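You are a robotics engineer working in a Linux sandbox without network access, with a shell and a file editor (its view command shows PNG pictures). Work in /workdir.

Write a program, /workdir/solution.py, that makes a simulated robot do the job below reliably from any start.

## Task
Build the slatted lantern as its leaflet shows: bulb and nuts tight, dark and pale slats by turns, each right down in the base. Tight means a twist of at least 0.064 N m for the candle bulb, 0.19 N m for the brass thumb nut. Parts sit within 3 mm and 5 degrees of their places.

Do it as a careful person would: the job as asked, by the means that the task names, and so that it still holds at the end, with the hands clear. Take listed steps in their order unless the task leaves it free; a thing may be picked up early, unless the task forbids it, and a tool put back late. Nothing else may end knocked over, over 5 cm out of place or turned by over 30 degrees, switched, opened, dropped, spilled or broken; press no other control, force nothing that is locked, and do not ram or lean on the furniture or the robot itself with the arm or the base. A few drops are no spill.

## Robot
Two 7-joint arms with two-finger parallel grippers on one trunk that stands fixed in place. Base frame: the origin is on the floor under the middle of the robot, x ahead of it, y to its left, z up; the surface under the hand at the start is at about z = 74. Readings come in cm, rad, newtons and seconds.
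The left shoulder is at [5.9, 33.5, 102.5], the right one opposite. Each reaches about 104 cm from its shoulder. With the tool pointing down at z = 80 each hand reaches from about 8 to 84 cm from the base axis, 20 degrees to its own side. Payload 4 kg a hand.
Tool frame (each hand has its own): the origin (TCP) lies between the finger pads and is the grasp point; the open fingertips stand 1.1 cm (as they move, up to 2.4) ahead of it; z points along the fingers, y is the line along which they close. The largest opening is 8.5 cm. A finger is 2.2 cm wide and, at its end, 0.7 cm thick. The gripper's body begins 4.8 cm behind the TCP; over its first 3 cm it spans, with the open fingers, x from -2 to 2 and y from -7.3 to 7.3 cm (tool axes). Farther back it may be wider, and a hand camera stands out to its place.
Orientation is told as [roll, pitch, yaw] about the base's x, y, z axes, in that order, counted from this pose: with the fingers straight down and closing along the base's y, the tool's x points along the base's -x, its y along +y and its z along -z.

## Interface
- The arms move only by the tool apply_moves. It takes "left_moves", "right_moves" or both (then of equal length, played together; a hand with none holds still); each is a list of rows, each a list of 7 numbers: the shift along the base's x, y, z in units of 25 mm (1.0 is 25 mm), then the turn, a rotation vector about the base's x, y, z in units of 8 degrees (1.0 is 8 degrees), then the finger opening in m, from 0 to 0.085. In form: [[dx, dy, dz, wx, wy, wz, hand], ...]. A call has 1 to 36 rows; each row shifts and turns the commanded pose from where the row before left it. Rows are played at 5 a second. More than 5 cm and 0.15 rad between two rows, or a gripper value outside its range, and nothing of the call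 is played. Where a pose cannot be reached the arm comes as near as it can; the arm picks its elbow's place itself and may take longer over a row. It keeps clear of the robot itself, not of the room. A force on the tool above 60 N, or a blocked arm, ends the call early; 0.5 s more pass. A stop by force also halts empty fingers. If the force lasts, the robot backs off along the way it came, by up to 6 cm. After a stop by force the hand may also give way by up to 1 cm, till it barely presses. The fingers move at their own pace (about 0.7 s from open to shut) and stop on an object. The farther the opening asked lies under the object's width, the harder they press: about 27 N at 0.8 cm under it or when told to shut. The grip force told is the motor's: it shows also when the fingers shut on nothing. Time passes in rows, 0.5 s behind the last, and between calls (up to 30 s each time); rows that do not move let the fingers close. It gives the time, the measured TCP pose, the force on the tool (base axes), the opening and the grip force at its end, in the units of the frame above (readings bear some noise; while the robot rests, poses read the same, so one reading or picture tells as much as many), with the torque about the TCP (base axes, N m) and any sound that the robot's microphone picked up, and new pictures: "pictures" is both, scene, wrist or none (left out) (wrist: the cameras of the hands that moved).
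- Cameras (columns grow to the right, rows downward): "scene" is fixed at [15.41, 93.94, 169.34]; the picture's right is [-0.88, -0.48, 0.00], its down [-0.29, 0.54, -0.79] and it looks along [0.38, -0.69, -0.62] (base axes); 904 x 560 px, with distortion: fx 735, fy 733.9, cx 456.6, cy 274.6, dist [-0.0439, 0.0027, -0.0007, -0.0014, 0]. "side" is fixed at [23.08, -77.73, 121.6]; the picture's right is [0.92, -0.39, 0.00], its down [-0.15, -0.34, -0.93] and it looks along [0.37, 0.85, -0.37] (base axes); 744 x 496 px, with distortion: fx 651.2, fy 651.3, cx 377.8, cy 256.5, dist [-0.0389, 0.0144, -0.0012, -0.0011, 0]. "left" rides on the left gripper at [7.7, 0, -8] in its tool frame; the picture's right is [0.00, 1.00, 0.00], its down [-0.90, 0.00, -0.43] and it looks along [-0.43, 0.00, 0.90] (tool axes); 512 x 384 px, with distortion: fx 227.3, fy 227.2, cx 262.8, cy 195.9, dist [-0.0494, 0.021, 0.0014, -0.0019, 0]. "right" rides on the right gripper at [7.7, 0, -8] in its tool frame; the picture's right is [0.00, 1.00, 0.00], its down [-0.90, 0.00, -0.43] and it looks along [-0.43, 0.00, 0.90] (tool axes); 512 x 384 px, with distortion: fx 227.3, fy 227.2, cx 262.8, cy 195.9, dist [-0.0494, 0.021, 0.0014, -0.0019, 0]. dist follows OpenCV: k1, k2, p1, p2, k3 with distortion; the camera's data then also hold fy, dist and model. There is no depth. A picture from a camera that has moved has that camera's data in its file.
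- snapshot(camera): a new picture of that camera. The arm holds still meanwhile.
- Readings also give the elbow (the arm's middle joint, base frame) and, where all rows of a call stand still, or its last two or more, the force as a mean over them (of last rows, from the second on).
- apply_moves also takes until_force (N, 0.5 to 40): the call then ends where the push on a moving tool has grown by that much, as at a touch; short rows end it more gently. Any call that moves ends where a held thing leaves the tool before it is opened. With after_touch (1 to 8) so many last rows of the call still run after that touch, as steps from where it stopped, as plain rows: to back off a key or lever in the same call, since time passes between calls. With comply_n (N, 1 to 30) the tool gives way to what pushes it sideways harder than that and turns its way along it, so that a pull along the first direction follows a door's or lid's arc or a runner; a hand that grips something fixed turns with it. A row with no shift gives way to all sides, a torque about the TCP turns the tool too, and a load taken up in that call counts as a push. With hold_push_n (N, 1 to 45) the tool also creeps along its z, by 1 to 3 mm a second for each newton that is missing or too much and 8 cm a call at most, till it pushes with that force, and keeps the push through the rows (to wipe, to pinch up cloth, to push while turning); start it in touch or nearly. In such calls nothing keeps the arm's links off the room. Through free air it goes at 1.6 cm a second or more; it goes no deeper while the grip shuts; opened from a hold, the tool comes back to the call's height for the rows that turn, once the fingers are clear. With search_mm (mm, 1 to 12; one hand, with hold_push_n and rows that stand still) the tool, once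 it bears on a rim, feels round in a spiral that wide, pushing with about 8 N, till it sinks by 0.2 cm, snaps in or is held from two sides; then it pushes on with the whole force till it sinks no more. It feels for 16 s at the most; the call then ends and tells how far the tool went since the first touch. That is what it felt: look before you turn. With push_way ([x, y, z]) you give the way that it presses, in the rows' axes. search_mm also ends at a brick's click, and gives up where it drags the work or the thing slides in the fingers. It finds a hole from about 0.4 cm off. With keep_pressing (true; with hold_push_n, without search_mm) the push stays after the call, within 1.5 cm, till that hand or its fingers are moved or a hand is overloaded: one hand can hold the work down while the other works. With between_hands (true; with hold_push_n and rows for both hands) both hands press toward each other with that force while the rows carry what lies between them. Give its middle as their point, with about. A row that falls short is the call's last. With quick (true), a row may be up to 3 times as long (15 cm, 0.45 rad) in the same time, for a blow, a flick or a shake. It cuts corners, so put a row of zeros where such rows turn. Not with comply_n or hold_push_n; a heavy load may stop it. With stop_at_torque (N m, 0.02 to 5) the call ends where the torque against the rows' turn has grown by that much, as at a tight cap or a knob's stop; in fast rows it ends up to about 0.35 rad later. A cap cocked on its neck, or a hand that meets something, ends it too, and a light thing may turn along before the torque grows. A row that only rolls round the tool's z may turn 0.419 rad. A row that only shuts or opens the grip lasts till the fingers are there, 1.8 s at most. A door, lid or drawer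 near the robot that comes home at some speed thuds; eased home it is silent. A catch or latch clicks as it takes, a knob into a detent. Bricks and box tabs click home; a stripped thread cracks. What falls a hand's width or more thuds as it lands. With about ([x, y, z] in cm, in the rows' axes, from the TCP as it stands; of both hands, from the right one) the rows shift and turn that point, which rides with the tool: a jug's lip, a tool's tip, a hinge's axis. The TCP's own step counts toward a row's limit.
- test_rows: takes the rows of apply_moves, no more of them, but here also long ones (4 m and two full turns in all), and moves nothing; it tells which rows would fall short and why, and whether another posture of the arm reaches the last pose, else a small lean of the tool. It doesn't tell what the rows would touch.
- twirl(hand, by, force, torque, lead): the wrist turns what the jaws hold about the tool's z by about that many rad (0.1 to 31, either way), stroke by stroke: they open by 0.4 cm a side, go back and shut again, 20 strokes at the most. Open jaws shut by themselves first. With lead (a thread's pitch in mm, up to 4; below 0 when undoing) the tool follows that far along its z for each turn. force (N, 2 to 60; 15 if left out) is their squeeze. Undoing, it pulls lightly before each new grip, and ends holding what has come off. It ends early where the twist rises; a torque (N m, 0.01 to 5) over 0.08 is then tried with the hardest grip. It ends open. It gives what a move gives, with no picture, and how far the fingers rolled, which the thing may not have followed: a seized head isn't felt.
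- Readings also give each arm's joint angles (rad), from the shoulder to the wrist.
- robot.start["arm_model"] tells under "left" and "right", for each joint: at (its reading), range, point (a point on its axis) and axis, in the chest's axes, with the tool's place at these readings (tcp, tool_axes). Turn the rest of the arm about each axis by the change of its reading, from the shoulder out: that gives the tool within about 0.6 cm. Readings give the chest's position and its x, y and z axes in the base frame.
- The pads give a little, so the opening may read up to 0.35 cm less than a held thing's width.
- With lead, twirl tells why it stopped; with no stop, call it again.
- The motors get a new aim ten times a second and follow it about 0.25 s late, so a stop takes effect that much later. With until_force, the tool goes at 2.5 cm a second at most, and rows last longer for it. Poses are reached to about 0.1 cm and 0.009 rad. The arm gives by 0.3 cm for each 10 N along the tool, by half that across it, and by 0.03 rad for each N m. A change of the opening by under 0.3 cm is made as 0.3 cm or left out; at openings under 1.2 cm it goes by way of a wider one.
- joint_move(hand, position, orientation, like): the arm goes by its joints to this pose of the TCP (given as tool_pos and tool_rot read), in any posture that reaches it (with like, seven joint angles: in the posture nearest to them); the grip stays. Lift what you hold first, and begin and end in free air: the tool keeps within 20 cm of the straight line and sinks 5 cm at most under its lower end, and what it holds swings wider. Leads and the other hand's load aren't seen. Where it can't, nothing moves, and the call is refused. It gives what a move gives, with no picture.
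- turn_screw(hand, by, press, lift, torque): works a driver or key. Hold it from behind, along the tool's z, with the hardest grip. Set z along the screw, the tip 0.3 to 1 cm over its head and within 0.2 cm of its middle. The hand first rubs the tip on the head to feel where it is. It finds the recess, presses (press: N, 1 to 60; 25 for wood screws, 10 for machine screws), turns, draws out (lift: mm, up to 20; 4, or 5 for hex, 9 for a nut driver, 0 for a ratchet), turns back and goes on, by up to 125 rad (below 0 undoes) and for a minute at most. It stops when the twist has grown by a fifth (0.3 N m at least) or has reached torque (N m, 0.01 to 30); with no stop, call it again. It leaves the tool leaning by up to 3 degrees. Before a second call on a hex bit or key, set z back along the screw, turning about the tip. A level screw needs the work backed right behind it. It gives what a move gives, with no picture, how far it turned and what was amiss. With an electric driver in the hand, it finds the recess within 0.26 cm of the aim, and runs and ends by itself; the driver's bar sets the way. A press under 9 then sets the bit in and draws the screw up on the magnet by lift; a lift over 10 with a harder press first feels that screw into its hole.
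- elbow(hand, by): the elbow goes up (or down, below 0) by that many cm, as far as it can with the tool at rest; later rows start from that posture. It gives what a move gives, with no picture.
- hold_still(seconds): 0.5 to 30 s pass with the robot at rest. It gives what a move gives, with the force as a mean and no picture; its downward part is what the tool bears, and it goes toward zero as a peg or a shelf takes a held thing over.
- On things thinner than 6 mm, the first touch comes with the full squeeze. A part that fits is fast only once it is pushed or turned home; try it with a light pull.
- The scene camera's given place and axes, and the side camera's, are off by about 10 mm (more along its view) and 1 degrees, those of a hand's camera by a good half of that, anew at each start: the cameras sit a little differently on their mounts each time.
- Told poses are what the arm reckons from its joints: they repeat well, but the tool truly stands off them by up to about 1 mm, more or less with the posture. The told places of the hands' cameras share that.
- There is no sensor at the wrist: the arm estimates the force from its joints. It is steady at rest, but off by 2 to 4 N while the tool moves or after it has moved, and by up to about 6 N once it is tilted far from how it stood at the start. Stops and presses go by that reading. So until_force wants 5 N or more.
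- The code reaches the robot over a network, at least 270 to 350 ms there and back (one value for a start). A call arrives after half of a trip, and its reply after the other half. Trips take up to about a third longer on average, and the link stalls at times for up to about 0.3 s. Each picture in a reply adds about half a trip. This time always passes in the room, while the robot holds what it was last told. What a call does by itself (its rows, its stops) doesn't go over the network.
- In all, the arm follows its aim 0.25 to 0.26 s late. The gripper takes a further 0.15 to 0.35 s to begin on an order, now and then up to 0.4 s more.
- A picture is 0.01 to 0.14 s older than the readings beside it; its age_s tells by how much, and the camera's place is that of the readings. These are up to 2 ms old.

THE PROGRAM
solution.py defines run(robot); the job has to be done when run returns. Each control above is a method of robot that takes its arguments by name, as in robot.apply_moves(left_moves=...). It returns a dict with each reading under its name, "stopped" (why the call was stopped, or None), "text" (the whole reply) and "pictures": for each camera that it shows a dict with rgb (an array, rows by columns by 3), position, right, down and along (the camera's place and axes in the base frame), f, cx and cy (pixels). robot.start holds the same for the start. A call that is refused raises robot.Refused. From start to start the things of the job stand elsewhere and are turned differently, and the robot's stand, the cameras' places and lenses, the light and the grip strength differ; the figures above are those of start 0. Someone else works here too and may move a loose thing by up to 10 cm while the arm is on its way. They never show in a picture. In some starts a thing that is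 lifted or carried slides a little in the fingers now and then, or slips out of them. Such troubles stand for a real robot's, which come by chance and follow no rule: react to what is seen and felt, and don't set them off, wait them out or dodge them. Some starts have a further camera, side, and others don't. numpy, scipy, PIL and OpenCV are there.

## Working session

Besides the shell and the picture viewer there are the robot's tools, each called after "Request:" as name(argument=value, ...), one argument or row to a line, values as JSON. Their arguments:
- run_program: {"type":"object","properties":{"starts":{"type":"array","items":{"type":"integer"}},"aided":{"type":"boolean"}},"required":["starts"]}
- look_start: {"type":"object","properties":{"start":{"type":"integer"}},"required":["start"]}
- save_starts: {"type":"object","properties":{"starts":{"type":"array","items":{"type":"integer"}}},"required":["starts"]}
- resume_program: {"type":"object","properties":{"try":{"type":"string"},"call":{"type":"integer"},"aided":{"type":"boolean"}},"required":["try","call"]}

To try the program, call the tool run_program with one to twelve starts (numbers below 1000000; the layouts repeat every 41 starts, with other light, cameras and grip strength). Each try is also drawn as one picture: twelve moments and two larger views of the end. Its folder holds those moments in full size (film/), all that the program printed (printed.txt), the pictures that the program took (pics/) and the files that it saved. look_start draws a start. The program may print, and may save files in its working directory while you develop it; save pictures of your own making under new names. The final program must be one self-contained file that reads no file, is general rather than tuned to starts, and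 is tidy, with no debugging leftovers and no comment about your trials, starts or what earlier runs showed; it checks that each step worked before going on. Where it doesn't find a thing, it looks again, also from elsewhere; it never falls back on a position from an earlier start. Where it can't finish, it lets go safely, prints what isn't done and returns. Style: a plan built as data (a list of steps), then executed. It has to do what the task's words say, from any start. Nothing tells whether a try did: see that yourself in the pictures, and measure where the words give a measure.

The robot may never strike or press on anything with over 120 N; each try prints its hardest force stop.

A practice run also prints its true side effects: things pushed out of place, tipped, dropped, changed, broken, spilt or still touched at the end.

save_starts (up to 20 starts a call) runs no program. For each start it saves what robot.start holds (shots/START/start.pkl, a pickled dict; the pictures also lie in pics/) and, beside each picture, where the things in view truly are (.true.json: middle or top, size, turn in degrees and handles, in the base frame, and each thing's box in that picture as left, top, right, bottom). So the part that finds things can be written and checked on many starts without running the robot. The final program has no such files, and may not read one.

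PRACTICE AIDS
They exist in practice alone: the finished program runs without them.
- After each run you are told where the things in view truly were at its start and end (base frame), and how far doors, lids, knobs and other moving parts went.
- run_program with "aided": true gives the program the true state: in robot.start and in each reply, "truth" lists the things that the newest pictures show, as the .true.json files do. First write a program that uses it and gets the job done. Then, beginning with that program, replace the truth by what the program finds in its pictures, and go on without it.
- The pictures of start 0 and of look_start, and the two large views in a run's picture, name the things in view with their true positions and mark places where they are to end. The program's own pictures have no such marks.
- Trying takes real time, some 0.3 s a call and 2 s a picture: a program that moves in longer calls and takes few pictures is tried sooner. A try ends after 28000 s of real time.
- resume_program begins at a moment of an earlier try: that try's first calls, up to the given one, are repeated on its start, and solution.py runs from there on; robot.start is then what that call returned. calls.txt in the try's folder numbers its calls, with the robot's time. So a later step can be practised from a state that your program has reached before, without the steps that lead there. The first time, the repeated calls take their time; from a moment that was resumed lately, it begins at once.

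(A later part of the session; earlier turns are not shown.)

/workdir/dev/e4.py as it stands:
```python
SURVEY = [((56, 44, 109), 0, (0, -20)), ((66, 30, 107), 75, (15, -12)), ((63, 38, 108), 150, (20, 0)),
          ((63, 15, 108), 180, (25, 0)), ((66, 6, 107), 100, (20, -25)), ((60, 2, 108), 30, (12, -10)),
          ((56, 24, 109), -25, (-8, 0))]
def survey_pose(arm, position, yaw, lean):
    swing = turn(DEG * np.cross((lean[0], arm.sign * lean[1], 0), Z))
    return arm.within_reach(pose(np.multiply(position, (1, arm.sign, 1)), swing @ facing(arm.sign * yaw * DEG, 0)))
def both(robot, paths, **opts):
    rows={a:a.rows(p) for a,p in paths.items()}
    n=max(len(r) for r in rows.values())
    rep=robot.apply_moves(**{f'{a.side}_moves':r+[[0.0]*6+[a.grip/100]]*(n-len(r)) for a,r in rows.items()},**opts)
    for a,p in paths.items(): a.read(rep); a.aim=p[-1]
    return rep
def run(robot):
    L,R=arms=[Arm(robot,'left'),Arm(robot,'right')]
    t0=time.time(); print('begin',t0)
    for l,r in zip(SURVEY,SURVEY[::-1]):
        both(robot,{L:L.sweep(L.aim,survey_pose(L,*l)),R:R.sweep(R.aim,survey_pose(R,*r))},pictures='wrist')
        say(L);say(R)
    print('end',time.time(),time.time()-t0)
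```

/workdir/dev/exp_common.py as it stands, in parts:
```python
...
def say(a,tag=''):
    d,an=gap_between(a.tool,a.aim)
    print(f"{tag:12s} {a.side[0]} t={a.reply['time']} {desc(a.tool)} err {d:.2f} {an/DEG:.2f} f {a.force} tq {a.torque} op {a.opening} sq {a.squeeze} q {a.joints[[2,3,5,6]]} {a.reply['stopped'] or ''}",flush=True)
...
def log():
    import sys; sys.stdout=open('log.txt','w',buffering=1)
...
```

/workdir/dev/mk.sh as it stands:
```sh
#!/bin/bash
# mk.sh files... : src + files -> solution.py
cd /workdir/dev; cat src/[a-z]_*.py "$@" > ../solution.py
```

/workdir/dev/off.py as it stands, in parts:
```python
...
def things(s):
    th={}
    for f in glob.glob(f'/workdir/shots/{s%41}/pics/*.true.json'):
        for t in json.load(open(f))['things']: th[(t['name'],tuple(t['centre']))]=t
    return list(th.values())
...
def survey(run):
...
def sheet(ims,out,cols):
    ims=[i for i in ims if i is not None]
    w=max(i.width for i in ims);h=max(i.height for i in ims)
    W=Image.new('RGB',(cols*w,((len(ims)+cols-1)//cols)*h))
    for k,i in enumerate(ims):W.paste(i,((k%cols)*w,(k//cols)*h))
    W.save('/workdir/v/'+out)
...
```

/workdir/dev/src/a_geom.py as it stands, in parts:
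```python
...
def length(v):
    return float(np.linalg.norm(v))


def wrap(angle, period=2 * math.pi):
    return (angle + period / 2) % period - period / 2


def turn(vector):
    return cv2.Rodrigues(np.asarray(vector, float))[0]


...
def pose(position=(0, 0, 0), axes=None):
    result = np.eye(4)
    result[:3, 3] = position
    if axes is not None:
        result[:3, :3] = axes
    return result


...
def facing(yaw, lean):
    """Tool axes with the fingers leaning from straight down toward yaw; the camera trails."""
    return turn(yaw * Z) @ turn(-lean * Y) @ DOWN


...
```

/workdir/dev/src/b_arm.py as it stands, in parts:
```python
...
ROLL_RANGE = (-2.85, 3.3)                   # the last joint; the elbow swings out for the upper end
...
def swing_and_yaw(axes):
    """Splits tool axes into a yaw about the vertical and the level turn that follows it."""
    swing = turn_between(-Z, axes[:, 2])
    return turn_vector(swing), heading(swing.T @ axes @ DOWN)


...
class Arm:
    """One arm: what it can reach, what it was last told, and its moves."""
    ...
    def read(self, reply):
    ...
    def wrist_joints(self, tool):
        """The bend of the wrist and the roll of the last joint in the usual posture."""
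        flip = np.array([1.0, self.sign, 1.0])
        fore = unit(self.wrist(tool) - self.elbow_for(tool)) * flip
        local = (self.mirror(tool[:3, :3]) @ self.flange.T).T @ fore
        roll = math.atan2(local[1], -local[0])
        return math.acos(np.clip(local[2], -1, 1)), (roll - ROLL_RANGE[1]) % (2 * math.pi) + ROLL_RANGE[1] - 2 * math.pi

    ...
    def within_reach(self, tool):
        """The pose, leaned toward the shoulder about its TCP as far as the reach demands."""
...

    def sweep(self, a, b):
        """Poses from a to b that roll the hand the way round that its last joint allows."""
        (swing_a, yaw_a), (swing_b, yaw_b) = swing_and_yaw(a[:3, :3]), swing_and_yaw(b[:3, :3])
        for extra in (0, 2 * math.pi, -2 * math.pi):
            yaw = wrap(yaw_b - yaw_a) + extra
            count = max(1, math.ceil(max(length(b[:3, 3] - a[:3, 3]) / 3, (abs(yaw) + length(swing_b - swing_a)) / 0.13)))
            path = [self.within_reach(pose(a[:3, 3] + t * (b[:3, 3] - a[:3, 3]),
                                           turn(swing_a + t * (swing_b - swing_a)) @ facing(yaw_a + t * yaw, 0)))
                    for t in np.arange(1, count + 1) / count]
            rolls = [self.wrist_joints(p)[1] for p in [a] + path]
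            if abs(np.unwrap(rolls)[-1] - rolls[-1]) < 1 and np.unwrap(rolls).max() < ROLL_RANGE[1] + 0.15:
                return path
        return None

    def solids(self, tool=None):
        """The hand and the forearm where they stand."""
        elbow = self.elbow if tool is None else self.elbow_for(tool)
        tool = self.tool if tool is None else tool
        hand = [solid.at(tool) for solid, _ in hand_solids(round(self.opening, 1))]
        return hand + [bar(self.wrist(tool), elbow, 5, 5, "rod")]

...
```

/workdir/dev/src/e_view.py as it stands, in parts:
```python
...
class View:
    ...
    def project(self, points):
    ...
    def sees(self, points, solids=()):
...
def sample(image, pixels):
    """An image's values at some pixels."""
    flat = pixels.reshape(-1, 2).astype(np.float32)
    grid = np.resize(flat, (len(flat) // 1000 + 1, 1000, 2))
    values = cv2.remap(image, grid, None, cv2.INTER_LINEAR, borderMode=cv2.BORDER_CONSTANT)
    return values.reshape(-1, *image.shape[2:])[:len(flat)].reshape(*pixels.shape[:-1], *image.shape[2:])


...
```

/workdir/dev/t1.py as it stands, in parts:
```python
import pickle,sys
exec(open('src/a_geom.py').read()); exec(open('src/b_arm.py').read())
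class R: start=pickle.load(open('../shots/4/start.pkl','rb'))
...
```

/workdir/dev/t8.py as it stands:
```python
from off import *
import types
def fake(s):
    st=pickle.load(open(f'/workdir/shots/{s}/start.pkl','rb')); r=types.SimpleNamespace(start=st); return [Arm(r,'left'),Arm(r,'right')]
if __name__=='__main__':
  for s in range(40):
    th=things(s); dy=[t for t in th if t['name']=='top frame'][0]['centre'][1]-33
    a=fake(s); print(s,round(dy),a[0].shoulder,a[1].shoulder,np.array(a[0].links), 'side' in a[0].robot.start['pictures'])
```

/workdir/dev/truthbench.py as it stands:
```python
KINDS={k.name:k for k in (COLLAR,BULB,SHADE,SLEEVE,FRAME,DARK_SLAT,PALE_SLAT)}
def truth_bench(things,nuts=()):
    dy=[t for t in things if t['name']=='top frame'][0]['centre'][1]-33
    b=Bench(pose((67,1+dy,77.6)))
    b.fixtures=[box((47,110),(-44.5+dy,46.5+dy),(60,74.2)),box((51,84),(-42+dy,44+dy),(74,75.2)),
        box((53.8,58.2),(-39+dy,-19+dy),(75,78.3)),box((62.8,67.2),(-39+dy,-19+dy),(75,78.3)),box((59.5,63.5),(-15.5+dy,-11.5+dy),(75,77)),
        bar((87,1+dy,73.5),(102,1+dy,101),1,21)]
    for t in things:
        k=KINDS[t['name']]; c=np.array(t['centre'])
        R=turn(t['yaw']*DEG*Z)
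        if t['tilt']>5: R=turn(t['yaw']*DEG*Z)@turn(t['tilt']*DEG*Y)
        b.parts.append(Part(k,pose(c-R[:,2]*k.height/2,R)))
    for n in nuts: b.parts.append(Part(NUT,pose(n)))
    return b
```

View /workdir/v/a.png

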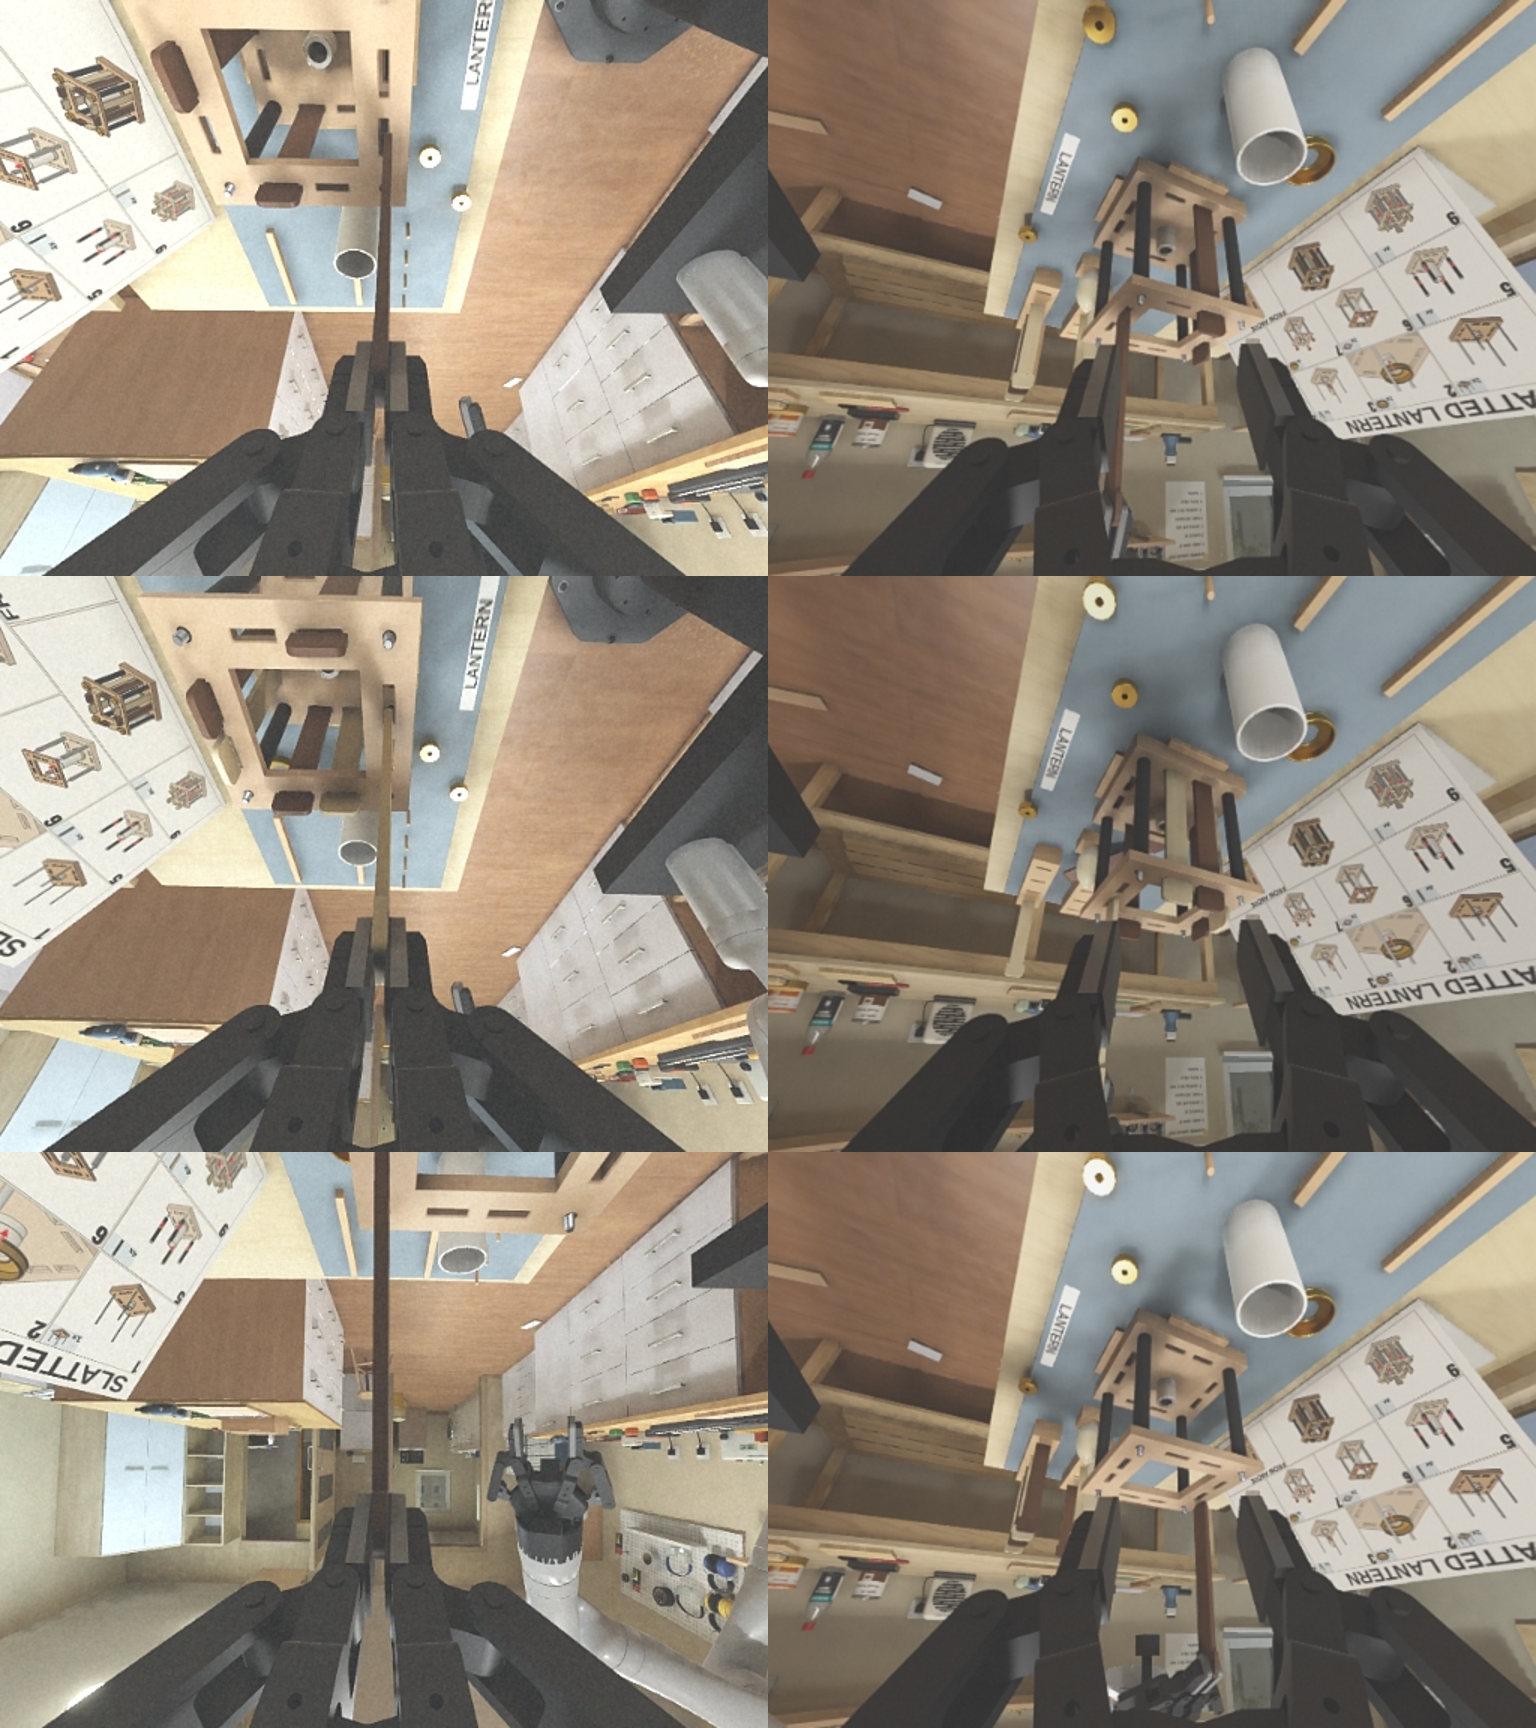

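```bash
cd /workdir/dev; python3 - <<'E'
s=open('src/b_arm.py').read()
old=s[s.index('    def sweep(self'):s.index('    def solids(self, tool=None)')]
new='''    def sweep(self, a, b):
        """Poses from a to b that roll the hand the way round that its last joint allows."""
        (swing_a, yaw_a), (swing_b, yaw_b) = swing_and_yaw(a[:3, :3]), swing_and_yaw(b[:3, :3])
        first = self.wrist_joints(a)[1]
        if a is self.aim:
            first = self.joints[6] + wrap(first - self.joints[6])
        for extra in (0, 2 * math.pi, -2 * math.pi):
            yaw = wrap(yaw_b - yaw_a) + extra
            count = max(1, math.ceil(max(length(b[:3, 3] - a[:3, 3]) / 4, (abs(yaw) + length(swing_b - swing_a)) / 0.14)))
            path = [self.within_reach(pose(a[:3, 3] + t * (b[:3, 3] - a[:3, 3]),
                                           turn(swing_a + t * (swing_b - swing_a)) @ facing(yaw_a + t * yaw, 0)))
                    for t in np.arange(1, count + 1) / count]
            rolls = [first] + [self.wrist_joints(p)[1] for p in path]
            steady = np.unwrap(rolls)
            if abs(steady[-1] - rolls[-1]) < 1 and steady.max() < max(first, ROLL_RANGE[1]) + 0.15:
                return path
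        return None

'''
s=s.replace(old,new); open('src/b_arm.py','w').write(s)
s=open('e4.py').read()
old=s[s.index('def both'):]
new='''def both(robot, paths, **opts):
    rows={a:a.rows(p) for a,p in paths.items()}
    n=max(len(r) for r in rows.values())
    rows={a:r+[[0.0]*6+[a.grip/100]]*(n-len(r)) for a,r in rows.items()}
    for k in range(0,n,36):
        rep=robot.apply_moves(**{f'{a.side}_moves':r[k:k+36] for a,r in rows.items()},**(opts if k+36>=n else {}))
    for a,p in paths.items(): a.read(rep); a.aim=p[-1]
    return rep
def run(robot):
    log()
    L,R=arms=[Arm(robot,'left'),Arm(robot,'right')]
    t0=time.time(); say(L);say(R)
    for l,r in zip(SURVEY,SURVEY[::-1]):
        both(robot,{L:L.sweep(L.aim,survey_pose(L,*l)),R:R.sweep(R.aim,survey_pose(R,*r))},pictures='wrist')
        say(L);say(R)
    print('end',time.time()-t0)
'''
open('e4.py','w').write(s.replace(old,new))
E
cat > t9.py <<'E'
from t8 import *
exec(open('e4.py').read())
for s in range(40):
    L,R=fake(s); out=[]
    for a,S in((L,SURVEY),(R,SURVEY[::-1])):
        p=a.sweep(a.aim,survey_pose(a,*S[0])); out.append((round(a.joints[6],2),round(a.wrist_joints(a.aim)[1],2),p and len(p)))
    if max(o[2] or 99 for o in out)>10: print(s,out)
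E
python3 t9.py; ./mk.sh exp_common.py e4.py
```

```text
1 [(np.float64(2.85), 2.58, 6), (np.float64(-2.26), -2.74, 49)]
2 [(np.float64(2.63), 2.59, 6), (np.float64(-2.42), -2.91, 49)]
5 [(np.float64(2.8), 2.66, 5), (np.float64(-2.42), -2.89, 49)]
9 [(np.float64(2.55), 2.32, 8), (np.float64(-2.34), -2.77, 49)]
18 [(np.float64(2.4), 2.52, 6), (np.float64(-2.34), -2.78, 49)]
21 [(np.float64(2.63), 2.46, 7), (np.float64(-2.64), 2.79, 49)]
24 [(np.float64(2.8), 2.43, 7), (np.float64(-2.4), -2.84, 49)]
27 [(np.float64(2.7), 2.52, 6), (np.float64(-2.35), -2.79, 50)]
29 [(np.float64(2.45), 2.38, 8), (np.float64(-2.39), -2.84, 49)]
31 [(np.float64(2.59), 2.36, 8), (np.float64(-2.39), -2.86, 50)]
33 [(np.float64(2.46), 2.24, 10), (np.float64(-2.66), 2.91, 50)]
35 [(np.float64(2.67), 2.68, 5), (np.float64(-2.43), -2.92, 49)]
39 [(np.float64(2.54), 2.39, 10), (np.float64(-2.66), 2.89, 50)]
```

Request:
run_program(
  starts=[42,43,48,51,52,54,62,66,74,76,80,81],
)

```text
start 42: the program ran to its end; ended at 26 s after 7 calls; force stops 0; side effects: none; picture: runs/013_start42/film.png
truly, at the start (base frame, cm): brass collar middle [51.3, 28.5, 75.9], turned 101.0 degrees; opal shade middle [65.5, 20.3, 80.7], turned 101.0 degrees; top frame middle [72.5, 33.0, 76.9], turned -90.0 degrees; corner sleeve middle [58.5, 40.0, 81.7], turned -90.0 degrees; corner sleeve middle [58.5, 34.5, 81.7], turned -90.0 degrees; corner sleeve middle [58.5, 29.0, 81.7], turned -90.0 degrees; corner sleeve middle [58.5, 23.5, 81.7], turned -90.0 degrees; dark slat middle [56.0, -21.3, 84.4], turned 0.0 degrees; pale slat middle [65.0, -26.3, 84.4], turned 0.0 degrees; dark slat middle [56.0, -31.3, 84.4], turned 0.0 degrees; pale slat middle [56.0, -26.3, 84.4], turned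 0.0 degrees; dark slat middle [65.0, -36.3, 84.4], turned 0.0 degrees; pale slat middle [65.0, -21.3, 84.4], turned 0.0 degrees; dark slat middle [65.0, -31.3, 84.4], turned 0.0 degrees; pale slat middle [56.0, -36.3, 84.4], turned 0.0 degrees; candle bulb middle [64.4, -17.2, 77.0], turned 17.0 degrees
truly, at the end (base frame, cm): brass collar middle [51.3, 28.5, 75.9], turned 101.0 degrees; opal shade middle [65.5, 20.3, 80.7], turned 101.0 degrees; top frame middle [72.5, 33.0, 76.9], turned -90.0 degrees; corner sleeve middle [58.5, 40.0, 81.7], turned -90.0 degrees; corner sleeve middle [58.5, 34.5, 81.7], turned -90.0 degrees; corner sleeve middle [58.5, 29.0, 81.7], turned -90.0 degrees; corner sleeve middle [58.5, 23.5, 81.7], turned -90.0 degrees; dark slat middle [56.0, -21.3, 84.4], turned 0.0 degrees; pale slat middle [65.0, -26.3, 84.4], turned 0.0 degrees; dark slat middle [56.0, -31.3, 84.4], turned 0.0 degrees; pale slat middle [56.0, -26.3, 84.4], turned 0.0 degrees; dark slat middle [65.0, -36.3, 84.4], turned 0.0 degrees; pale slat middle [65.0, -21.3, 84.4], turned 0.0 degrees; dark slat middle [65.0, -31.3, 84.4], turned 0.0 degrees; pale slat middle [56.0, -36.3, 84.4], turned 0.0 degrees; candle bulb middle [64.4, -17.2, 77.0], turned 17.0 degrees

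start 43: the program ran to its end; ended at 26 s after 7 calls; force stops 0; side effects: none; picture: runs/013_start43/film.png
truly, at the start (base frame, cm): brass collar middle [51.8, 38.6, 75.9], turned 6.0 degrees; opal shade middle [58.3, 18.8, 80.7], turned -147.0 degrees; top frame middle [72.5, 38.0, 76.9], turned -90.0 degrees; corner sleeve middle [58.5, 45.0, 81.7], turned -90.0 degrees; corner sleeve middle [58.5, 39.5, 81.7], turned -90.0 degrees; corner sleeve middle [58.5, 34.0, 81.7], turned -90.0 degrees; corner sleeve middle [58.5, 28.5, 81.7], turned -90.0 degrees; dark slat middle [56.0, -16.3, 84.4], turned 0.0 degrees; pale slat middle [65.0, -21.3, 84.4], turned 0.0 degrees; dark slat middle [56.0, -26.3, 84.4], turned 0.0 degrees; pale slat middle [56.0, -21.3, 84.4], turned 0.0 degrees; dark slat middle [65.0, -31.3, 84.4], turned 0.0 degrees; pale slat middle [65.0, -16.3, 84.4], turned 0.0 degrees; dark slat middle [65.0, -26.3, 84.4], turned 0.0 degrees; pale slat middle [56.0, -31.3, 84.4], turned 0.0 degrees; candle bulb middle [65.7, -10.8, 77.0], turned 173.0 degrees
truly, at the end (base frame, cm): brass collar middle [51.8, 38.6, 75.9], turned 6.0 degrees; opal shade middle [58.3, 18.8, 80.7], turned -147.0 degrees; top frame middle [72.5, 38.0, 76.9], turned -90.0 degrees; corner sleeve middle [58.5, 45.0, 81.7], turned -90.0 degrees; corner sleeve middle [58.5, 39.5, 81.7], turned -90.0 degrees; corner sleeve middle [58.5, 34.0, 81.7], turned -90.0 degrees; corner sleeve middle [58.5, 28.5, 81.7], turned -90.0 degrees; dark slat middle [56.0, -16.3, 84.4], turned 0.0 degrees; pale slat middle [65.0, -21.3, 84.4], turned 0.0 degrees; dark slat middle [56.0, -26.3, 84.4], turned 0.0 degrees; pale slat middle [56.0, -21.3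, 84.4], turned 0.0 degrees; dark slat middle [65.0, -31.3, 84.4], turned 0.0 degrees; pale slat middle [65.0, -16.3, 84.4], turned 0.0 degrees; dark slat middle [65.0, -26.3, 84.4], turned 0.0 degrees; pale slat middle [56.0, -31.3, 84.4], turned 0.0 degrees; candle bulb middle [65.7, -10.8, 77.0], turned 173.0 degrees

start 48: the program ran to its end; ended at 25 s after 7 calls; force stops 0; side effects: none; picture: runs/013_start48/film.png
truly, at the start (base frame, cm): brass collar middle [76.0, 17.0, 75.9], turned -90.0 degrees; opal shade middle [68.3, 16.8, 80.7], turned -25.0 degrees; top frame middle [72.5, 33.0, 76.9], turned -90.0 degrees; corner sleeve middle [58.5, 40.0, 81.7], turned -90.0 degrees; corner sleeve middle [58.5, 34.5, 81.7], turned -90.0 degrees; corner sleeve middle [58.5, 29.0, 81.7], turned -90.0 degrees; corner sleeve middle [58.5, 23.5, 81.7], turned -90.0 degrees; dark slat middle [56.0, -21.3, 84.4], turned 0.0 degrees; pale slat middle [65.0, -26.3, 84.4], turned 0.0 degrees; dark slat middle [56.0, -31.3, 84.4], turned 0.0 degrees; pale slat middle [56.0, -26.3, 84.4], turned 0.0 degrees; dark slat middle [65.0, -36.3, 84.4], turned 0.0 degrees; pale slat middle [65.0, -21.3, 84.4], turned 0.0 degrees; dark slat middle [65.0, -31.3, 84.4], turned 0.0 degrees; pale slat middle [56.0, -36.3, 84.4], turned 0.0 degrees; candle bulb middle [59.2, -9.4, 77.0], turned -176.0 degrees
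truly, at the end (base frame, cm): brass collar middle [76.0, 17.0, 75.9], turned -90.0 degrees; opal shade middle [68.3, 16.8, 80.7], turned -25.0 degrees; top frame middle [72.5, 33.0, 76.9], turned -90.0 degrees; corner sleeve middle [58.5, 40.0, 81.7], turned -90.0 degrees; corner sleeve middle [58.5, 34.5, 81.7], turned -90.0 degrees; corner sleeve middle [58.5, 29.0, 81.7], turned -90.0 degrees; corner sleeve middle [58.5, 23.5, 81.7], turned -90.0 degrees; dark slat middle [56.0, -21.3, 84.4], turned 0.0 degrees; pale slat middle [65.0, -26.3, 84.4], turned 0.0 degrees; dark slat middle [56.0, -31.3, 84.4], turned 0.0 degrees; pale slat middle [56.0, -26.3, 84.4], turned 0.0 degrees; dark slat middle [65.0, -36.3, 84.4], turned 0.0 degrees; pale slat middle [65.0, -21.3, 84.4], turned 0.0 degrees; dark slat middle [65.0, -31.3, 84.4], turned 0.0 degrees; pale slat middle [56.0, -36.3, 84.4], turned 0.0 degrees; candle bulb middle [59.2, -9.4, 77.0], turned -176.0 degrees

start 51: the program ran to its end; ended at 27 s after 7 calls; force stops 0; side effects: none; picture: runs/013_start51/film.png
truly, at the start (base frame, cm): brass collar middle [66.7, 8.7, 75.9], turned -77.0 degrees; opal shade middle [53.6, 19.8, 80.7], turned -96.0 degrees; top frame middle [72.5, 23.0, 76.9], turned -90.0 degrees; corner sleeve middle [58.5, 30.0, 81.7], turned -90.0 degrees; corner sleeve middle [58.5, 24.5, 81.7], turned -90.0 degrees; corner sleeve middle [58.5, 19.0, 81.7], turned -90.0 degrees; corner sleeve middle [58.5, 13.5, 81.7], turned -90.0 degrees; dark slat middle [56.0, -31.3, 84.4], turned 0.0 degrees; pale slat middle [65.0, -36.3, 84.4], turned 0.0 degrees; dark slat middle [56.0, -41.3, 84.4], turned 0.0 degrees; pale slat middle [56.0, -36.3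, 84.4], turned 0.0 degrees; dark slat middle [65.0, -46.3, 84.4], turned 0.0 degrees; pale slat middle [65.0, -31.3, 84.4], turned 0.0 degrees; dark slat middle [65.0, -41.3, 84.4], turned 0.0 degrees; pale slat middle [56.0, -46.3, 84.4], turned 0.0 degrees; candle bulb middle [61.5, -23.5, 79.8], turned -90.0 degrees
truly, at the end (base frame, cm): brass collar middle [66.7, 8.7, 75.9], turned -77.0 degrees; opal shade middle [53.6, 19.8, 80.7], turned -96.0 degrees; top frame middle [72.5, 23.0, 76.9], turned -90.0 degrees; corner sleeve middle [58.5, 30.0, 81.7], turned -90.0 degrees; corner sleeve middle [58.5, 24.5, 81.7], turned -90.0 degrees; corner sleeve middle [58.5, 19.0, 81.7], turned -90.0 degrees; corner sleeve middle [58.5, 13.5, 81.7], turned -90.0 degrees; dark slat middle [56.0, -31.3, 84.4], turned 0.0 degrees; pale slat middle [65.0, -36.3, 84.4], turned 0.0 degrees; dark slat middle [56.0, -41.3, 84.4], turned 0.0 degrees; pale slat middle [56.0, -36.3, 84.4], turned 0.0 degrees; dark slat middle [65.0, -46.3, 84.4], turned 0.0 degrees; pale slat middle [65.0, -31.3, 84.4], turned 0.0 degrees; dark slat middle [65.0, -41.3, 84.4], turned 0.0 degrees; pale slat middle [56.0, -46.3, 84.4], turned 0.0 degrees; candle bulb middle [61.5, -23.5, 79.8], turned -90.0 degrees

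start 52: the program ran to its end; ended at 34 s after 8 calls; force stops 0; side effects: none; picture: runs/013_start52/film.png
truly, at the start (base frame, cm): brass collar middle [76.0, 17.0, 75.9], turned -90.0 degrees; opal shade middle [52.0, 18.6, 80.7], turned 131.0 degrees; top frame middle [72.5, 33.0, 76.9], turned -90.0 degrees; corner sleeve middle [58.5, 40.0, 81.7], turned -90.0 degrees; corner sleeve middle [58.5, 34.5, 81.7], turned -90.0 degrees; corner sleeve middle [58.5, 29.0, 81.7], turned -90.0 degrees; corner sleeve middle [58.5, 23.5, 81.7], turned -90.0 degrees; dark slat middle [56.0, -21.3, 84.4], turned 0.0 degrees; pale slat middle [65.0, -26.3, 84.4], turned 0.0 degrees; dark slat middle [56.0, -31.3, 84.4], turned 0.0 degrees; pale slat middle [56.0, -26.3, 84.4], turned 0.0 degrees; dark slat middle [65.0, -36.3, 84.4], turned 0.0 degrees; pale slat middle [65.0, -21.3, 84.4], turned 0.0 degrees; dark slat middle [65.0, -31.3, 84.4], turned 0.0 degrees; pale slat middle [56.0, -36.3, 84.4], turned 0.0 degrees; candle bulb middle [63.0, -16.8, 79.5], turned 41.0 degrees
truly, at the end (base frame, cm): brass collar middle [76.0, 17.0, 75.9], turned -90.0 degrees; opal shade middle [52.0, 18.6, 80.7], turned 131.0 degrees; top frame middle [72.5, 33.0, 76.9], turned -90.0 degrees; corner sleeve middle [58.5, 40.0, 81.7], turned -90.0 degrees; corner sleeve middle [58.5, 34.5, 81.7], turned -90.0 degrees; corner sleeve middle [58.5, 29.0, 81.7], turned -90.0 degrees; corner sleeve middle [58.5, 23.5, 81.7], turned -90.0 degrees; dark slat middle [56.0, -21.3, 84.4], turned 0.0 degrees; pale slat middle [65.0, -26.3, 84.4], turned 0.0 degrees; dark slat middle [56.0, -31.3, 84.4], turned 0.0 degrees; pale slat middle [56.0, -26.3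, 84.4], turned 0.0 degrees; dark slat middle [65.0, -36.3, 84.4], turned 0.0 degrees; pale slat middle [65.0, -21.3, 84.4], turned 0.0 degrees; dark slat middle [65.0, -31.3, 84.4], turned 0.0 degrees; pale slat middle [56.0, -36.3, 84.4], turned 0.0 degrees; candle bulb middle [63.0, -16.8, 79.5], turned 41.0 degrees

start 54: the program ran to its end; ended at 24 s after 7 calls; force stops 0; side effects: none; picture: runs/013_start54/film.png
truly, at the start (base frame, cm): brass collar middle [71.7, 30.1, 75.9], turned -98.0 degrees; opal shade middle [53.4, 43.2, 80.7], turned 168.0 degrees; top frame middle [72.5, 43.0, 76.9], turned -90.0 degrees; corner sleeve middle [58.5, 50.0, 81.7], turned -90.0 degrees; corner sleeve middle [58.5, 44.5, 81.7], turned -90.0 degrees; corner sleeve middle [58.5, 39.0, 81.7], turned -90.0 degrees; corner sleeve middle [58.5, 33.5, 81.7], turned -90.0 degrees; dark slat middle [56.0, -11.3, 84.4], turned 0.0 degrees; pale slat middle [65.0, -16.3, 84.4], turned 0.0 degrees; dark slat middle [56.0, -21.3, 84.4], turned 0.0 degrees; pale slat middle [56.0, -16.3, 84.4], turned 0.0 degrees; dark slat middle [65.0, -26.3, 84.4], turned 0.0 degrees; pale slat middle [65.0, -11.3, 84.4], turned 0.0 degrees; dark slat middle [65.0, -21.3, 84.4], turned 0.0 degrees; pale slat middle [56.0, -26.3, 84.4], turned 0.0 degrees; candle bulb middle [61.5, -3.5, 79.8], turned -90.0 degrees
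truly, at the end (base frame, cm): brass collar middle [71.7, 30.1, 75.9], turned -98.0 degrees; opal shade middle [53.4, 43.2, 80.7], turned 168.0 degrees; top frame middle [72.5, 43.0, 76.9], turned -90.0 degrees; corner sleeve middle [58.5, 50.0, 81.7], turned -90.0 degrees; corner sleeve middle [58.5, 44.5, 81.7], turned -90.0 degrees; corner sleeve middle [58.5, 39.0, 81.7], turned -90.0 degrees; corner sleeve middle [58.5, 33.5, 81.7], turned -90.0 degrees; dark slat middle [56.0, -11.3, 84.4], turned 0.0 degrees; pale slat middle [65.0, -16.3, 84.4], turned 0.0 degrees; dark slat middle [56.0, -21.3, 84.4], turned 0.0 degrees; pale slat middle [56.0, -16.3, 84.4], turned 0.0 degrees; dark slat middle [65.0, -26.3, 84.4], turned 0.0 degrees; pale slat middle [65.0, -11.3, 84.4], turned 0.0 degrees; dark slat middle [65.0, -21.3, 84.4], turned 0.0 degrees; pale slat middle [56.0, -26.3, 84.4], turned 0.0 degrees; candle bulb middle [61.5, -3.5, 79.8], turned -90.0 degrees

start 62: the program ran to its end; ended at 28 s after 7 calls; force stops 0; side effects: none; picture: runs/013_start62/film.png
truly, at the start (base frame, cm): brass collar middle [76.0, 12.0, 75.9], turned -90.0 degrees; opal shade middle [67.5, 15.1, 80.7], turned 136.0 degrees; top frame middle [72.5, 28.0, 76.9], turned -90.0 degrees; corner sleeve middle [58.5, 35.0, 81.7], turned -90.0 degrees; corner sleeve middle [58.5, 29.5, 81.7], turned -90.0 degrees; corner sleeve middle [58.5, 24.0, 81.7], turned -90.0 degrees; corner sleeve middle [58.5, 18.5, 81.7], turned -90.0 degrees; dark slat middle [56.0, -26.3, 84.4], turned 0.0 degrees; pale slat middle [65.0, -31.3, 84.4], turned 0.0 degrees; dark slat middle [56.0, -36.3, 84.4], turned 0.0 degrees; pale slat middle [56.0, -31.3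, 84.4], turned 0.0 degrees; dark slat middle [65.0, -41.3, 84.4], turned 0.0 degrees; pale slat middle [65.0, -26.3, 84.4], turned 0.0 degrees; dark slat middle [65.0, -36.3, 84.4], turned 0.0 degrees; pale slat middle [56.0, -41.3, 84.4], turned 0.0 degrees; candle bulb middle [61.5, -18.5, 79.8], turned -90.0 degrees
truly, at the end (base frame, cm): brass collar middle [76.0, 12.0, 75.9], turned -90.0 degrees; opal shade middle [67.5, 15.1, 80.7], turned 136.0 degrees; top frame middle [72.5, 28.0, 76.9], turned -90.0 degrees; corner sleeve middle [58.5, 35.0, 81.7], turned -90.0 degrees; corner sleeve middle [58.5, 29.5, 81.7], turned -90.0 degrees; corner sleeve middle [58.5, 24.0, 81.7], turned -90.0 degrees; corner sleeve middle [58.5, 18.5, 81.7], turned -90.0 degrees; dark slat middle [56.0, -26.3, 84.4], turned 0.0 degrees; pale slat middle [65.0, -31.3, 84.4], turned 0.0 degrees; dark slat middle [56.0, -36.3, 84.4], turned 0.0 degrees; pale slat middle [56.0, -31.3, 84.4], turned 0.0 degrees; dark slat middle [65.0, -41.3, 84.4], turned 0.0 degrees; pale slat middle [65.0, -26.3, 84.4], turned 0.0 degrees; dark slat middle [65.0, -36.3, 84.4], turned 0.0 degrees; pale slat middle [56.0, -41.3, 84.4], turned 0.0 degrees; candle bulb middle [61.5, -18.5, 79.8], turned -90.0 degrees

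start 66: the program ran to its end; ended at 26 s after 7 calls; force stops 0; side effects: none; picture: runs/013_start66/film.png
truly, at the start (base frame, cm): brass collar middle [71.8, 14.3, 75.9], turned -41.0 degrees; opal shade middle [51.9, 19.0, 80.7], turned -107.0 degrees; top frame middle [72.5, 28.0, 76.9], turned -90.0 degrees; corner sleeve middle [58.5, 35.0, 81.7], turned -90.0 degrees; corner sleeve middle [58.5, 29.5, 81.7], turned -90.0 degrees; corner sleeve middle [58.5, 24.0, 81.7], turned -90.0 degrees; corner sleeve middle [58.5, 18.5, 81.7], turned -90.0 degrees; dark slat middle [56.0, -26.3, 84.4], turned 0.0 degrees; pale slat middle [65.0, -31.3, 84.4], turned 0.0 degrees; dark slat middle [56.0, -36.3, 84.4], turned 0.0 degrees; pale slat middle [56.0, -31.3, 84.4], turned 0.0 degrees; dark slat middle [65.0, -41.3, 84.4], turned 0.0 degrees; pale slat middle [65.0, -26.3, 84.4], turned 0.0 degrees; dark slat middle [65.0, -36.3, 84.4], turned 0.0 degrees; pale slat middle [56.0, -41.3, 84.4], turned 0.0 degrees; candle bulb middle [61.4, -22.0, 79.5], turned -91.0 degrees
truly, at the end (base frame, cm): brass collar middle [71.8, 14.3, 75.9], turned -41.0 degrees; opal shade middle [51.9, 19.0, 80.7], turned -107.0 degrees; top frame middle [72.5, 28.0, 76.9], turned -90.0 degrees; corner sleeve middle [58.5, 35.0, 81.7], turned -90.0 degrees; corner sleeve middle [58.5, 29.5, 81.7], turned -90.0 degrees; corner sleeve middle [58.5, 24.0, 81.7], turned -90.0 degrees; corner sleeve middle [58.5, 18.5, 81.7], turned -90.0 degrees; dark slat middle [56.0, -26.3, 84.4], turned 0.0 degrees; pale slat middle [65.0, -31.3, 84.4], turned 0.0 degrees; dark slat middle [56.0, -36.3, 84.4], turned 0.0 degrees; pale slat middle [56.0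, -31.3, 84.4], turned 0.0 degrees; dark slat middle [65.0, -41.3, 84.4], turned 0.0 degrees; pale slat middle [65.0, -26.3, 84.4], turned 0.0 degrees; dark slat middle [65.0, -36.3, 84.4], turned 0.0 degrees; pale slat middle [56.0, -41.3, 84.4], turned 0.0 degrees; candle bulb middle [61.4, -22.0, 79.5], turned -91.0 degrees

start 74: the program ran to its end; ended at 27 s after 7 calls; force stops 0; side effects: none; picture: runs/013_start74/film.png
truly, at the start (base frame, cm): brass collar middle [76.0, 7.0, 75.9], turned -90.0 degrees; opal shade middle [65.6, 9.8, 80.7], turned 78.0 degrees; top frame middle [72.5, 23.0, 76.9], turned -90.0 degrees; corner sleeve middle [58.5, 30.0, 81.7], turned -90.0 degrees; corner sleeve middle [58.5, 24.5, 81.7], turned -90.0 degrees; corner sleeve middle [58.5, 19.0, 81.7], turned -90.0 degrees; corner sleeve middle [58.5, 13.5, 81.7], turned -90.0 degrees; dark slat middle [56.0, -31.4, 84.4], turned 0.0 degrees; pale slat middle [65.0, -36.4, 84.4], turned 0.0 degrees; dark slat middle [56.0, -41.4, 84.4], turned 0.0 degrees; pale slat middle [56.0, -36.4, 84.4], turned 0.0 degrees; dark slat middle [65.0, -46.4, 84.4], turned 0.0 degrees; pale slat middle [65.0, -31.4, 84.4], turned 0.0 degrees; dark slat middle [65.0, -41.4, 84.4], turned 0.0 degrees; pale slat middle [56.0, -46.4, 84.4], turned 0.0 degrees; candle bulb middle [60.7, -27.2, 77.0], turned 144.0 degrees
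truly, at the end (base frame, cm): brass collar middle [76.0, 7.0, 75.9], turned -90.0 degrees; opal shade middle [65.6, 9.8, 80.7], turned 78.0 degrees; top frame middle [72.5, 23.0, 76.9], turned -90.0 degrees; corner sleeve middle [58.5, 30.0, 81.7], turned -90.0 degrees; corner sleeve middle [58.5, 24.5, 81.7], turned -90.0 degrees; corner sleeve middle [58.5, 19.0, 81.7], turned -90.0 degrees; corner sleeve middle [58.5, 13.5, 81.7], turned -90.0 degrees; dark slat middle [56.0, -31.4, 84.4], turned 0.0 degrees; pale slat middle [65.0, -36.4, 84.4], turned 0.0 degrees; dark slat middle [56.0, -41.4, 84.4], turned 0.0 degrees; pale slat middle [56.0, -36.4, 84.4], turned 0.0 degrees; dark slat middle [65.0, -46.4, 84.4], turned 0.0 degrees; pale slat middle [65.0, -31.4, 84.4], turned 0.0 degrees; dark slat middle [65.0, -41.4, 84.4], turned 0.0 degrees; pale slat middle [56.0, -46.4, 84.4], turned 0.0 degrees; candle bulb middle [60.7, -27.2, 77.0], turned 144.0 degrees

start 76: the program ran to its end; ended at 26 s after 7 calls; force stops 0; side effects: none; picture: runs/013_start76/film.png
truly, at the start (base frame, cm): brass collar middle [71.2, 26.0, 75.9], turned 6.0 degrees; opal shade middle [52.0, 38.2, 80.7], turned -83.0 degrees; top frame middle [72.5, 43.0, 76.9], turned -90.0 degrees; corner sleeve middle [58.5, 50.0, 81.7], turned -90.0 degrees; corner sleeve middle [58.5, 44.5, 81.7], turned -90.0 degrees; corner sleeve middle [58.5, 39.0, 81.7], turned -90.0 degrees; corner sleeve middle [58.5, 33.5, 81.7], turned -90.0 degrees; dark slat middle [56.0, -11.3, 84.4], turned 0.0 degrees; pale slat middle [65.0, -16.3, 84.4], turned 0.0 degrees; dark slat middle [56.0, -21.3, 84.4], turned 0.0 degrees; pale slat middle [56.0, -16.3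, 84.4], turned 0.0 degrees; dark slat middle [65.0, -26.3, 84.4], turned 0.0 degrees; pale slat middle [65.0, -11.3, 84.4], turned 0.0 degrees; dark slat middle [65.0, -21.3, 84.4], turned 0.0 degrees; pale slat middle [56.0, -26.3, 84.4], turned 0.0 degrees; candle bulb middle [60.7, -7.4, 77.0], turned 178.0 degrees
truly, at the end (base frame, cm): brass collar middle [71.2, 26.0, 75.9], turned 6.0 degrees; opal shade middle [52.0, 38.2, 80.7], turned -83.0 degrees; top frame middle [72.5, 43.0, 76.9], turned -90.0 degrees; corner sleeve middle [58.5, 50.0, 81.7], turned -90.0 degrees; corner sleeve middle [58.5, 44.5, 81.7], turned -90.0 degrees; corner sleeve middle [58.5, 39.0, 81.7], turned -90.0 degrees; corner sleeve middle [58.5, 33.5, 81.7], turned -90.0 degrees; dark slat middle [56.0, -11.3, 84.4], turned 0.0 degrees; pale slat middle [65.0, -16.3, 84.4], turned 0.0 degrees; dark slat middle [56.0, -21.3, 84.4], turned 0.0 degrees; pale slat middle [56.0, -16.3, 84.4], turned 0.0 degrees; dark slat middle [65.0, -26.3, 84.4], turned 0.0 degrees; pale slat middle [65.0, -11.3, 84.4], turned 0.0 degrees; dark slat middle [65.0, -21.3, 84.4], turned 0.0 degrees; pale slat middle [56.0, -26.3, 84.4], turned 0.0 degrees; candle bulb middle [60.7, -7.4, 77.0], turned 178.0 degrees

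start 80: the program ran to its end; ended at 27 s after 7 calls; force stops 0; side effects: none; picture: runs/013_start80/film.png
truly, at the start (base frame, cm): brass collar middle [76.0, 7.0, 75.9], turned -90.0 degrees; opal shade middle [65.0, 6.7, 80.7], turned -10.0 degrees; top frame middle [72.5, 23.0, 76.9], turned -90.0 degrees; corner sleeve middle [58.5, 30.0, 81.7], turned -90.0 degrees; corner sleeve middle [58.5, 24.5, 81.7], turned -90.0 degrees; corner sleeve middle [58.5, 19.0, 81.7], turned -90.0 degrees; corner sleeve middle [58.5, 13.5, 81.7], turned -90.0 degrees; dark slat middle [56.0, -31.3, 84.4], turned 0.0 degrees; pale slat middle [65.0, -36.3, 84.4], turned 0.0 degrees; dark slat middle [56.0, -41.3, 84.4], turned 0.0 degrees; pale slat middle [56.0, -36.3, 84.4], turned 0.0 degrees; dark slat middle [65.0, -46.3, 84.4], turned 0.0 degrees; pale slat middle [65.0, -31.3, 84.4], turned 0.0 degrees; dark slat middle [65.0, -41.3, 84.4], turned 0.0 degrees; pale slat middle [56.0, -46.3, 84.4], turned 0.0 degrees; candle bulb middle [58.8, -27.0, 77.0], turned 119.0 degrees
truly, at the end (base frame, cm): brass collar middle [76.0, 7.0, 75.9], turned -90.0 degrees; opal shade middle [65.0, 6.7, 80.7], turned -10.0 degrees; top frame middle [72.5, 23.0, 76.9], turned -90.0 degrees; corner sleeve middle [58.5, 30.0, 81.7], turned -90.0 degrees; corner sleeve middle [58.5, 24.5, 81.7], turned -90.0 degrees; corner sleeve middle [58.5, 19.0, 81.7], turned -90.0 degrees; corner sleeve middle [58.5, 13.5, 81.7], turned -90.0 degrees; dark slat middle [56.0, -31.3, 84.4], turned 0.0 degrees; pale slat middle [65.0, -36.3, 84.4], turned 0.0 degrees; dark slat middle [56.0, -41.3, 84.4], turned 0.0 degrees; pale slat middle [56.0, -36.3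, 84.4], turned 0.0 degrees; dark slat middle [65.0, -46.3, 84.4], turned 0.0 degrees; pale slat middle [65.0, -31.3, 84.4], turned 0.0 degrees; dark slat middle [65.0, -41.3, 84.4], turned 0.0 degrees; pale slat middle [56.0, -46.3, 84.4], turned 0.0 degrees; candle bulb middle [58.8, -27.0, 77.0], turned 119.0 degrees

start 81: the program ran to its end; ended at 25 s after 7 calls; force stops 0; side effects: none; picture: runs/013_start81/film.png
truly, at the start (base frame, cm): brass collar middle [51.7, 32.1, 75.9], turned 173.0 degrees; opal shade middle [67.2, 20.1, 80.7], turned 145.0 degrees; top frame middle [72.5, 33.0, 76.9], turned -90.0 degrees; corner sleeve middle [58.5, 40.0, 81.7], turned -90.0 degrees; corner sleeve middle [58.5, 34.5, 81.7], turned -90.0 degrees; corner sleeve middle [58.5, 29.0, 81.7], turned -90.0 degrees; corner sleeve middle [58.5, 23.5, 81.7], turned -90.0 degrees; dark slat middle [56.0, -21.3, 84.4], turned 0.0 degrees; pale slat middle [65.0, -26.3, 84.4], turned 0.0 degrees; dark slat middle [56.0, -31.3, 84.4], turned 0.0 degrees; pale slat middle [56.0, -26.3, 84.4], turned 0.0 degrees; dark slat middle [65.0, -36.3, 84.4], turned 0.0 degrees; pale slat middle [65.0, -21.3, 84.4], turned 0.0 degrees; dark slat middle [65.0, -31.3, 84.4], turned 0.0 degrees; pale slat middle [56.0, -36.3, 84.4], turned 0.0 degrees; candle bulb middle [65.7, -14.3, 77.0], turned 71.0 degrees
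truly, at the end (base frame, cm): brass collar middle [51.7, 32.1, 75.9], turned 173.0 degrees; opal shade middle [67.2, 20.1, 80.7], turned 145.0 degrees; top frame middle [72.5, 33.0, 76.9], turned -90.0 degrees; corner sleeve middle [58.5, 40.0, 81.7], turned -90.0 degrees; corner sleeve middle [58.5, 34.5, 81.7], turned -90.0 degrees; corner sleeve middle [58.5, 29.0, 81.7], turned -90.0 degrees; corner sleeve middle [58.5, 23.5, 81.7], turned -90.0 degrees; dark slat middle [56.0, -21.3, 84.4], turned 0.0 degrees; pale slat middle [65.0, -26.3, 84.4], turned 0.0 degrees; dark slat middle [56.0, -31.3, 84.4], turned 0.0 degrees; pale slat middle [56.0, -26.3, 84.4], turned 0.0 degrees; dark slat middle [65.0, -36.3, 84.4], turned 0.0 degrees; pale slat middle [65.0, -21.3, 84.4], turned 0.0 degrees; dark slat middle [65.0, -31.3, 84.4], turned 0.0 degrees; pale slat middle [56.0, -36.3, 84.4], turned 0.0 degrees; candle bulb middle [65.7, -14.3, 77.0], turned 71.0 degrees
```

```bash
cd /workdir/dev; dev=1; ./lg 013_start52 | cut -c1-170 | head -8; cat >> off.py <<'E'
RUNS=[f'006_start{s}' for s in (0,6,19,22)]+[f'013_start{s}' for s in (42,43,48,51,52,54,62,66,74,76,80,81)]
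def truth_of_run(run):
    return things(int(run.split('start')[1]))
E
cat > t10.py <<'E'
from off import *
ims=[]
for run in RUNS:
    V,L=survey(run)
    x,y=np.meshgrid(np.arange(88,44,-0.15),np.arange(56,-56,-0.15),indexing='ij'); P=np.dstack([x,y,0*x+76.2]).reshape(-1,3)
    st=[]
    for v in V:
        c=sample(v.rgb.astype(np.float32),v.project(P)); ok=v.sees(P); c[~ok]=np.nan; st.append(c)
    ims.append(Image.fromarray(np.nan_to_num(np.nanmedian(st,0)).reshape(*x.shape,3).astype(np.uint8)))
    ImageDraw.Draw(ims[-1]).text((4,4),run,fill=(255,0,0))
sheet(ims[:8],'a.png',2); sheet(ims[8:],'b.png',2)
E
time python3 -W ignore t10.py
```

```text
 l t=0.0 [ 44.18 12.69 104.45] yaw 0 lean 0 err 0.00 0.00 f [0. 0. 0.] tq [0. 0. 0.] op 8.53 sq 0.1 q [-0.61 1.48 1.36 2.46] 
 r t=0.0 [ 30.19 -58. 109.45] yaw 0 lean 0 err 0.00 0.00 f [0. 0. 0.] tq [0. 0. 0.] op 8.53 sq 0.0 q [-0.01 1.61 1.44 -2.34] 
 l t=11.4 [ 55.97 44.08 109. ] yaw -0 lean 20 err 0.09 0.20 f [1.1 0.9 0.7] tq [-0.21 0.31 -0.15] op 8.53 sq 0.0 q [-1.17 0.96 1.72 3.06] 
 r t=11.4 [ 56.21 -24.18 109.02] yaw 25 lean 8 err 0.28 0.19 f [-1.5 -1.2 1.8] tq [ 0.03 -0.32 -0.03] op 8.53 sq 0.1 q [-1.21 0.86 1.94 2.98] 
 l t=15.1 [ 65.91 29.98 106.97] yaw 75 lean 19 err 0.10 0.19 f [ 1.2 1. -0.9] tq [-0.38 0.34 -0.04] op 8.53 sq 0.0 q [-0.78 1.12 1.24 1.63] 
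 r t=15.1 [ 60.15 -2.18 107.93] yaw -30 lean 16 err 0.24 0.19 f [-0.1 -1.8 1.9] tq [ 0.02 -0.02 0.1 ] op 8.53 sq 0.1 q [-1. 0.98 1.41 1.75] 
 l t=18.4 [ 62.93 38.03 108.07] yaw 150 lean 20 err 0.10 0.09 f [ 0.2 -0.4 -1.9] tq [-0.13 0.1 -0.01] op 8.53 sq 0.0 q [-0.42 1.32 1.09 0.49] 
 r t=18.4 [ 66.16 -6.16 106.96] yaw -100 lean 32 err 0.23 0.12 f [-0.1 0.4 1.6] tq [-0.28 -0.21 -0.01] op 8.53 sq 0.1 q [-0.9 1.21 0.94 0.81] 
real	0m57.359s
user	1m28.806s
sys	0m4.397s
```

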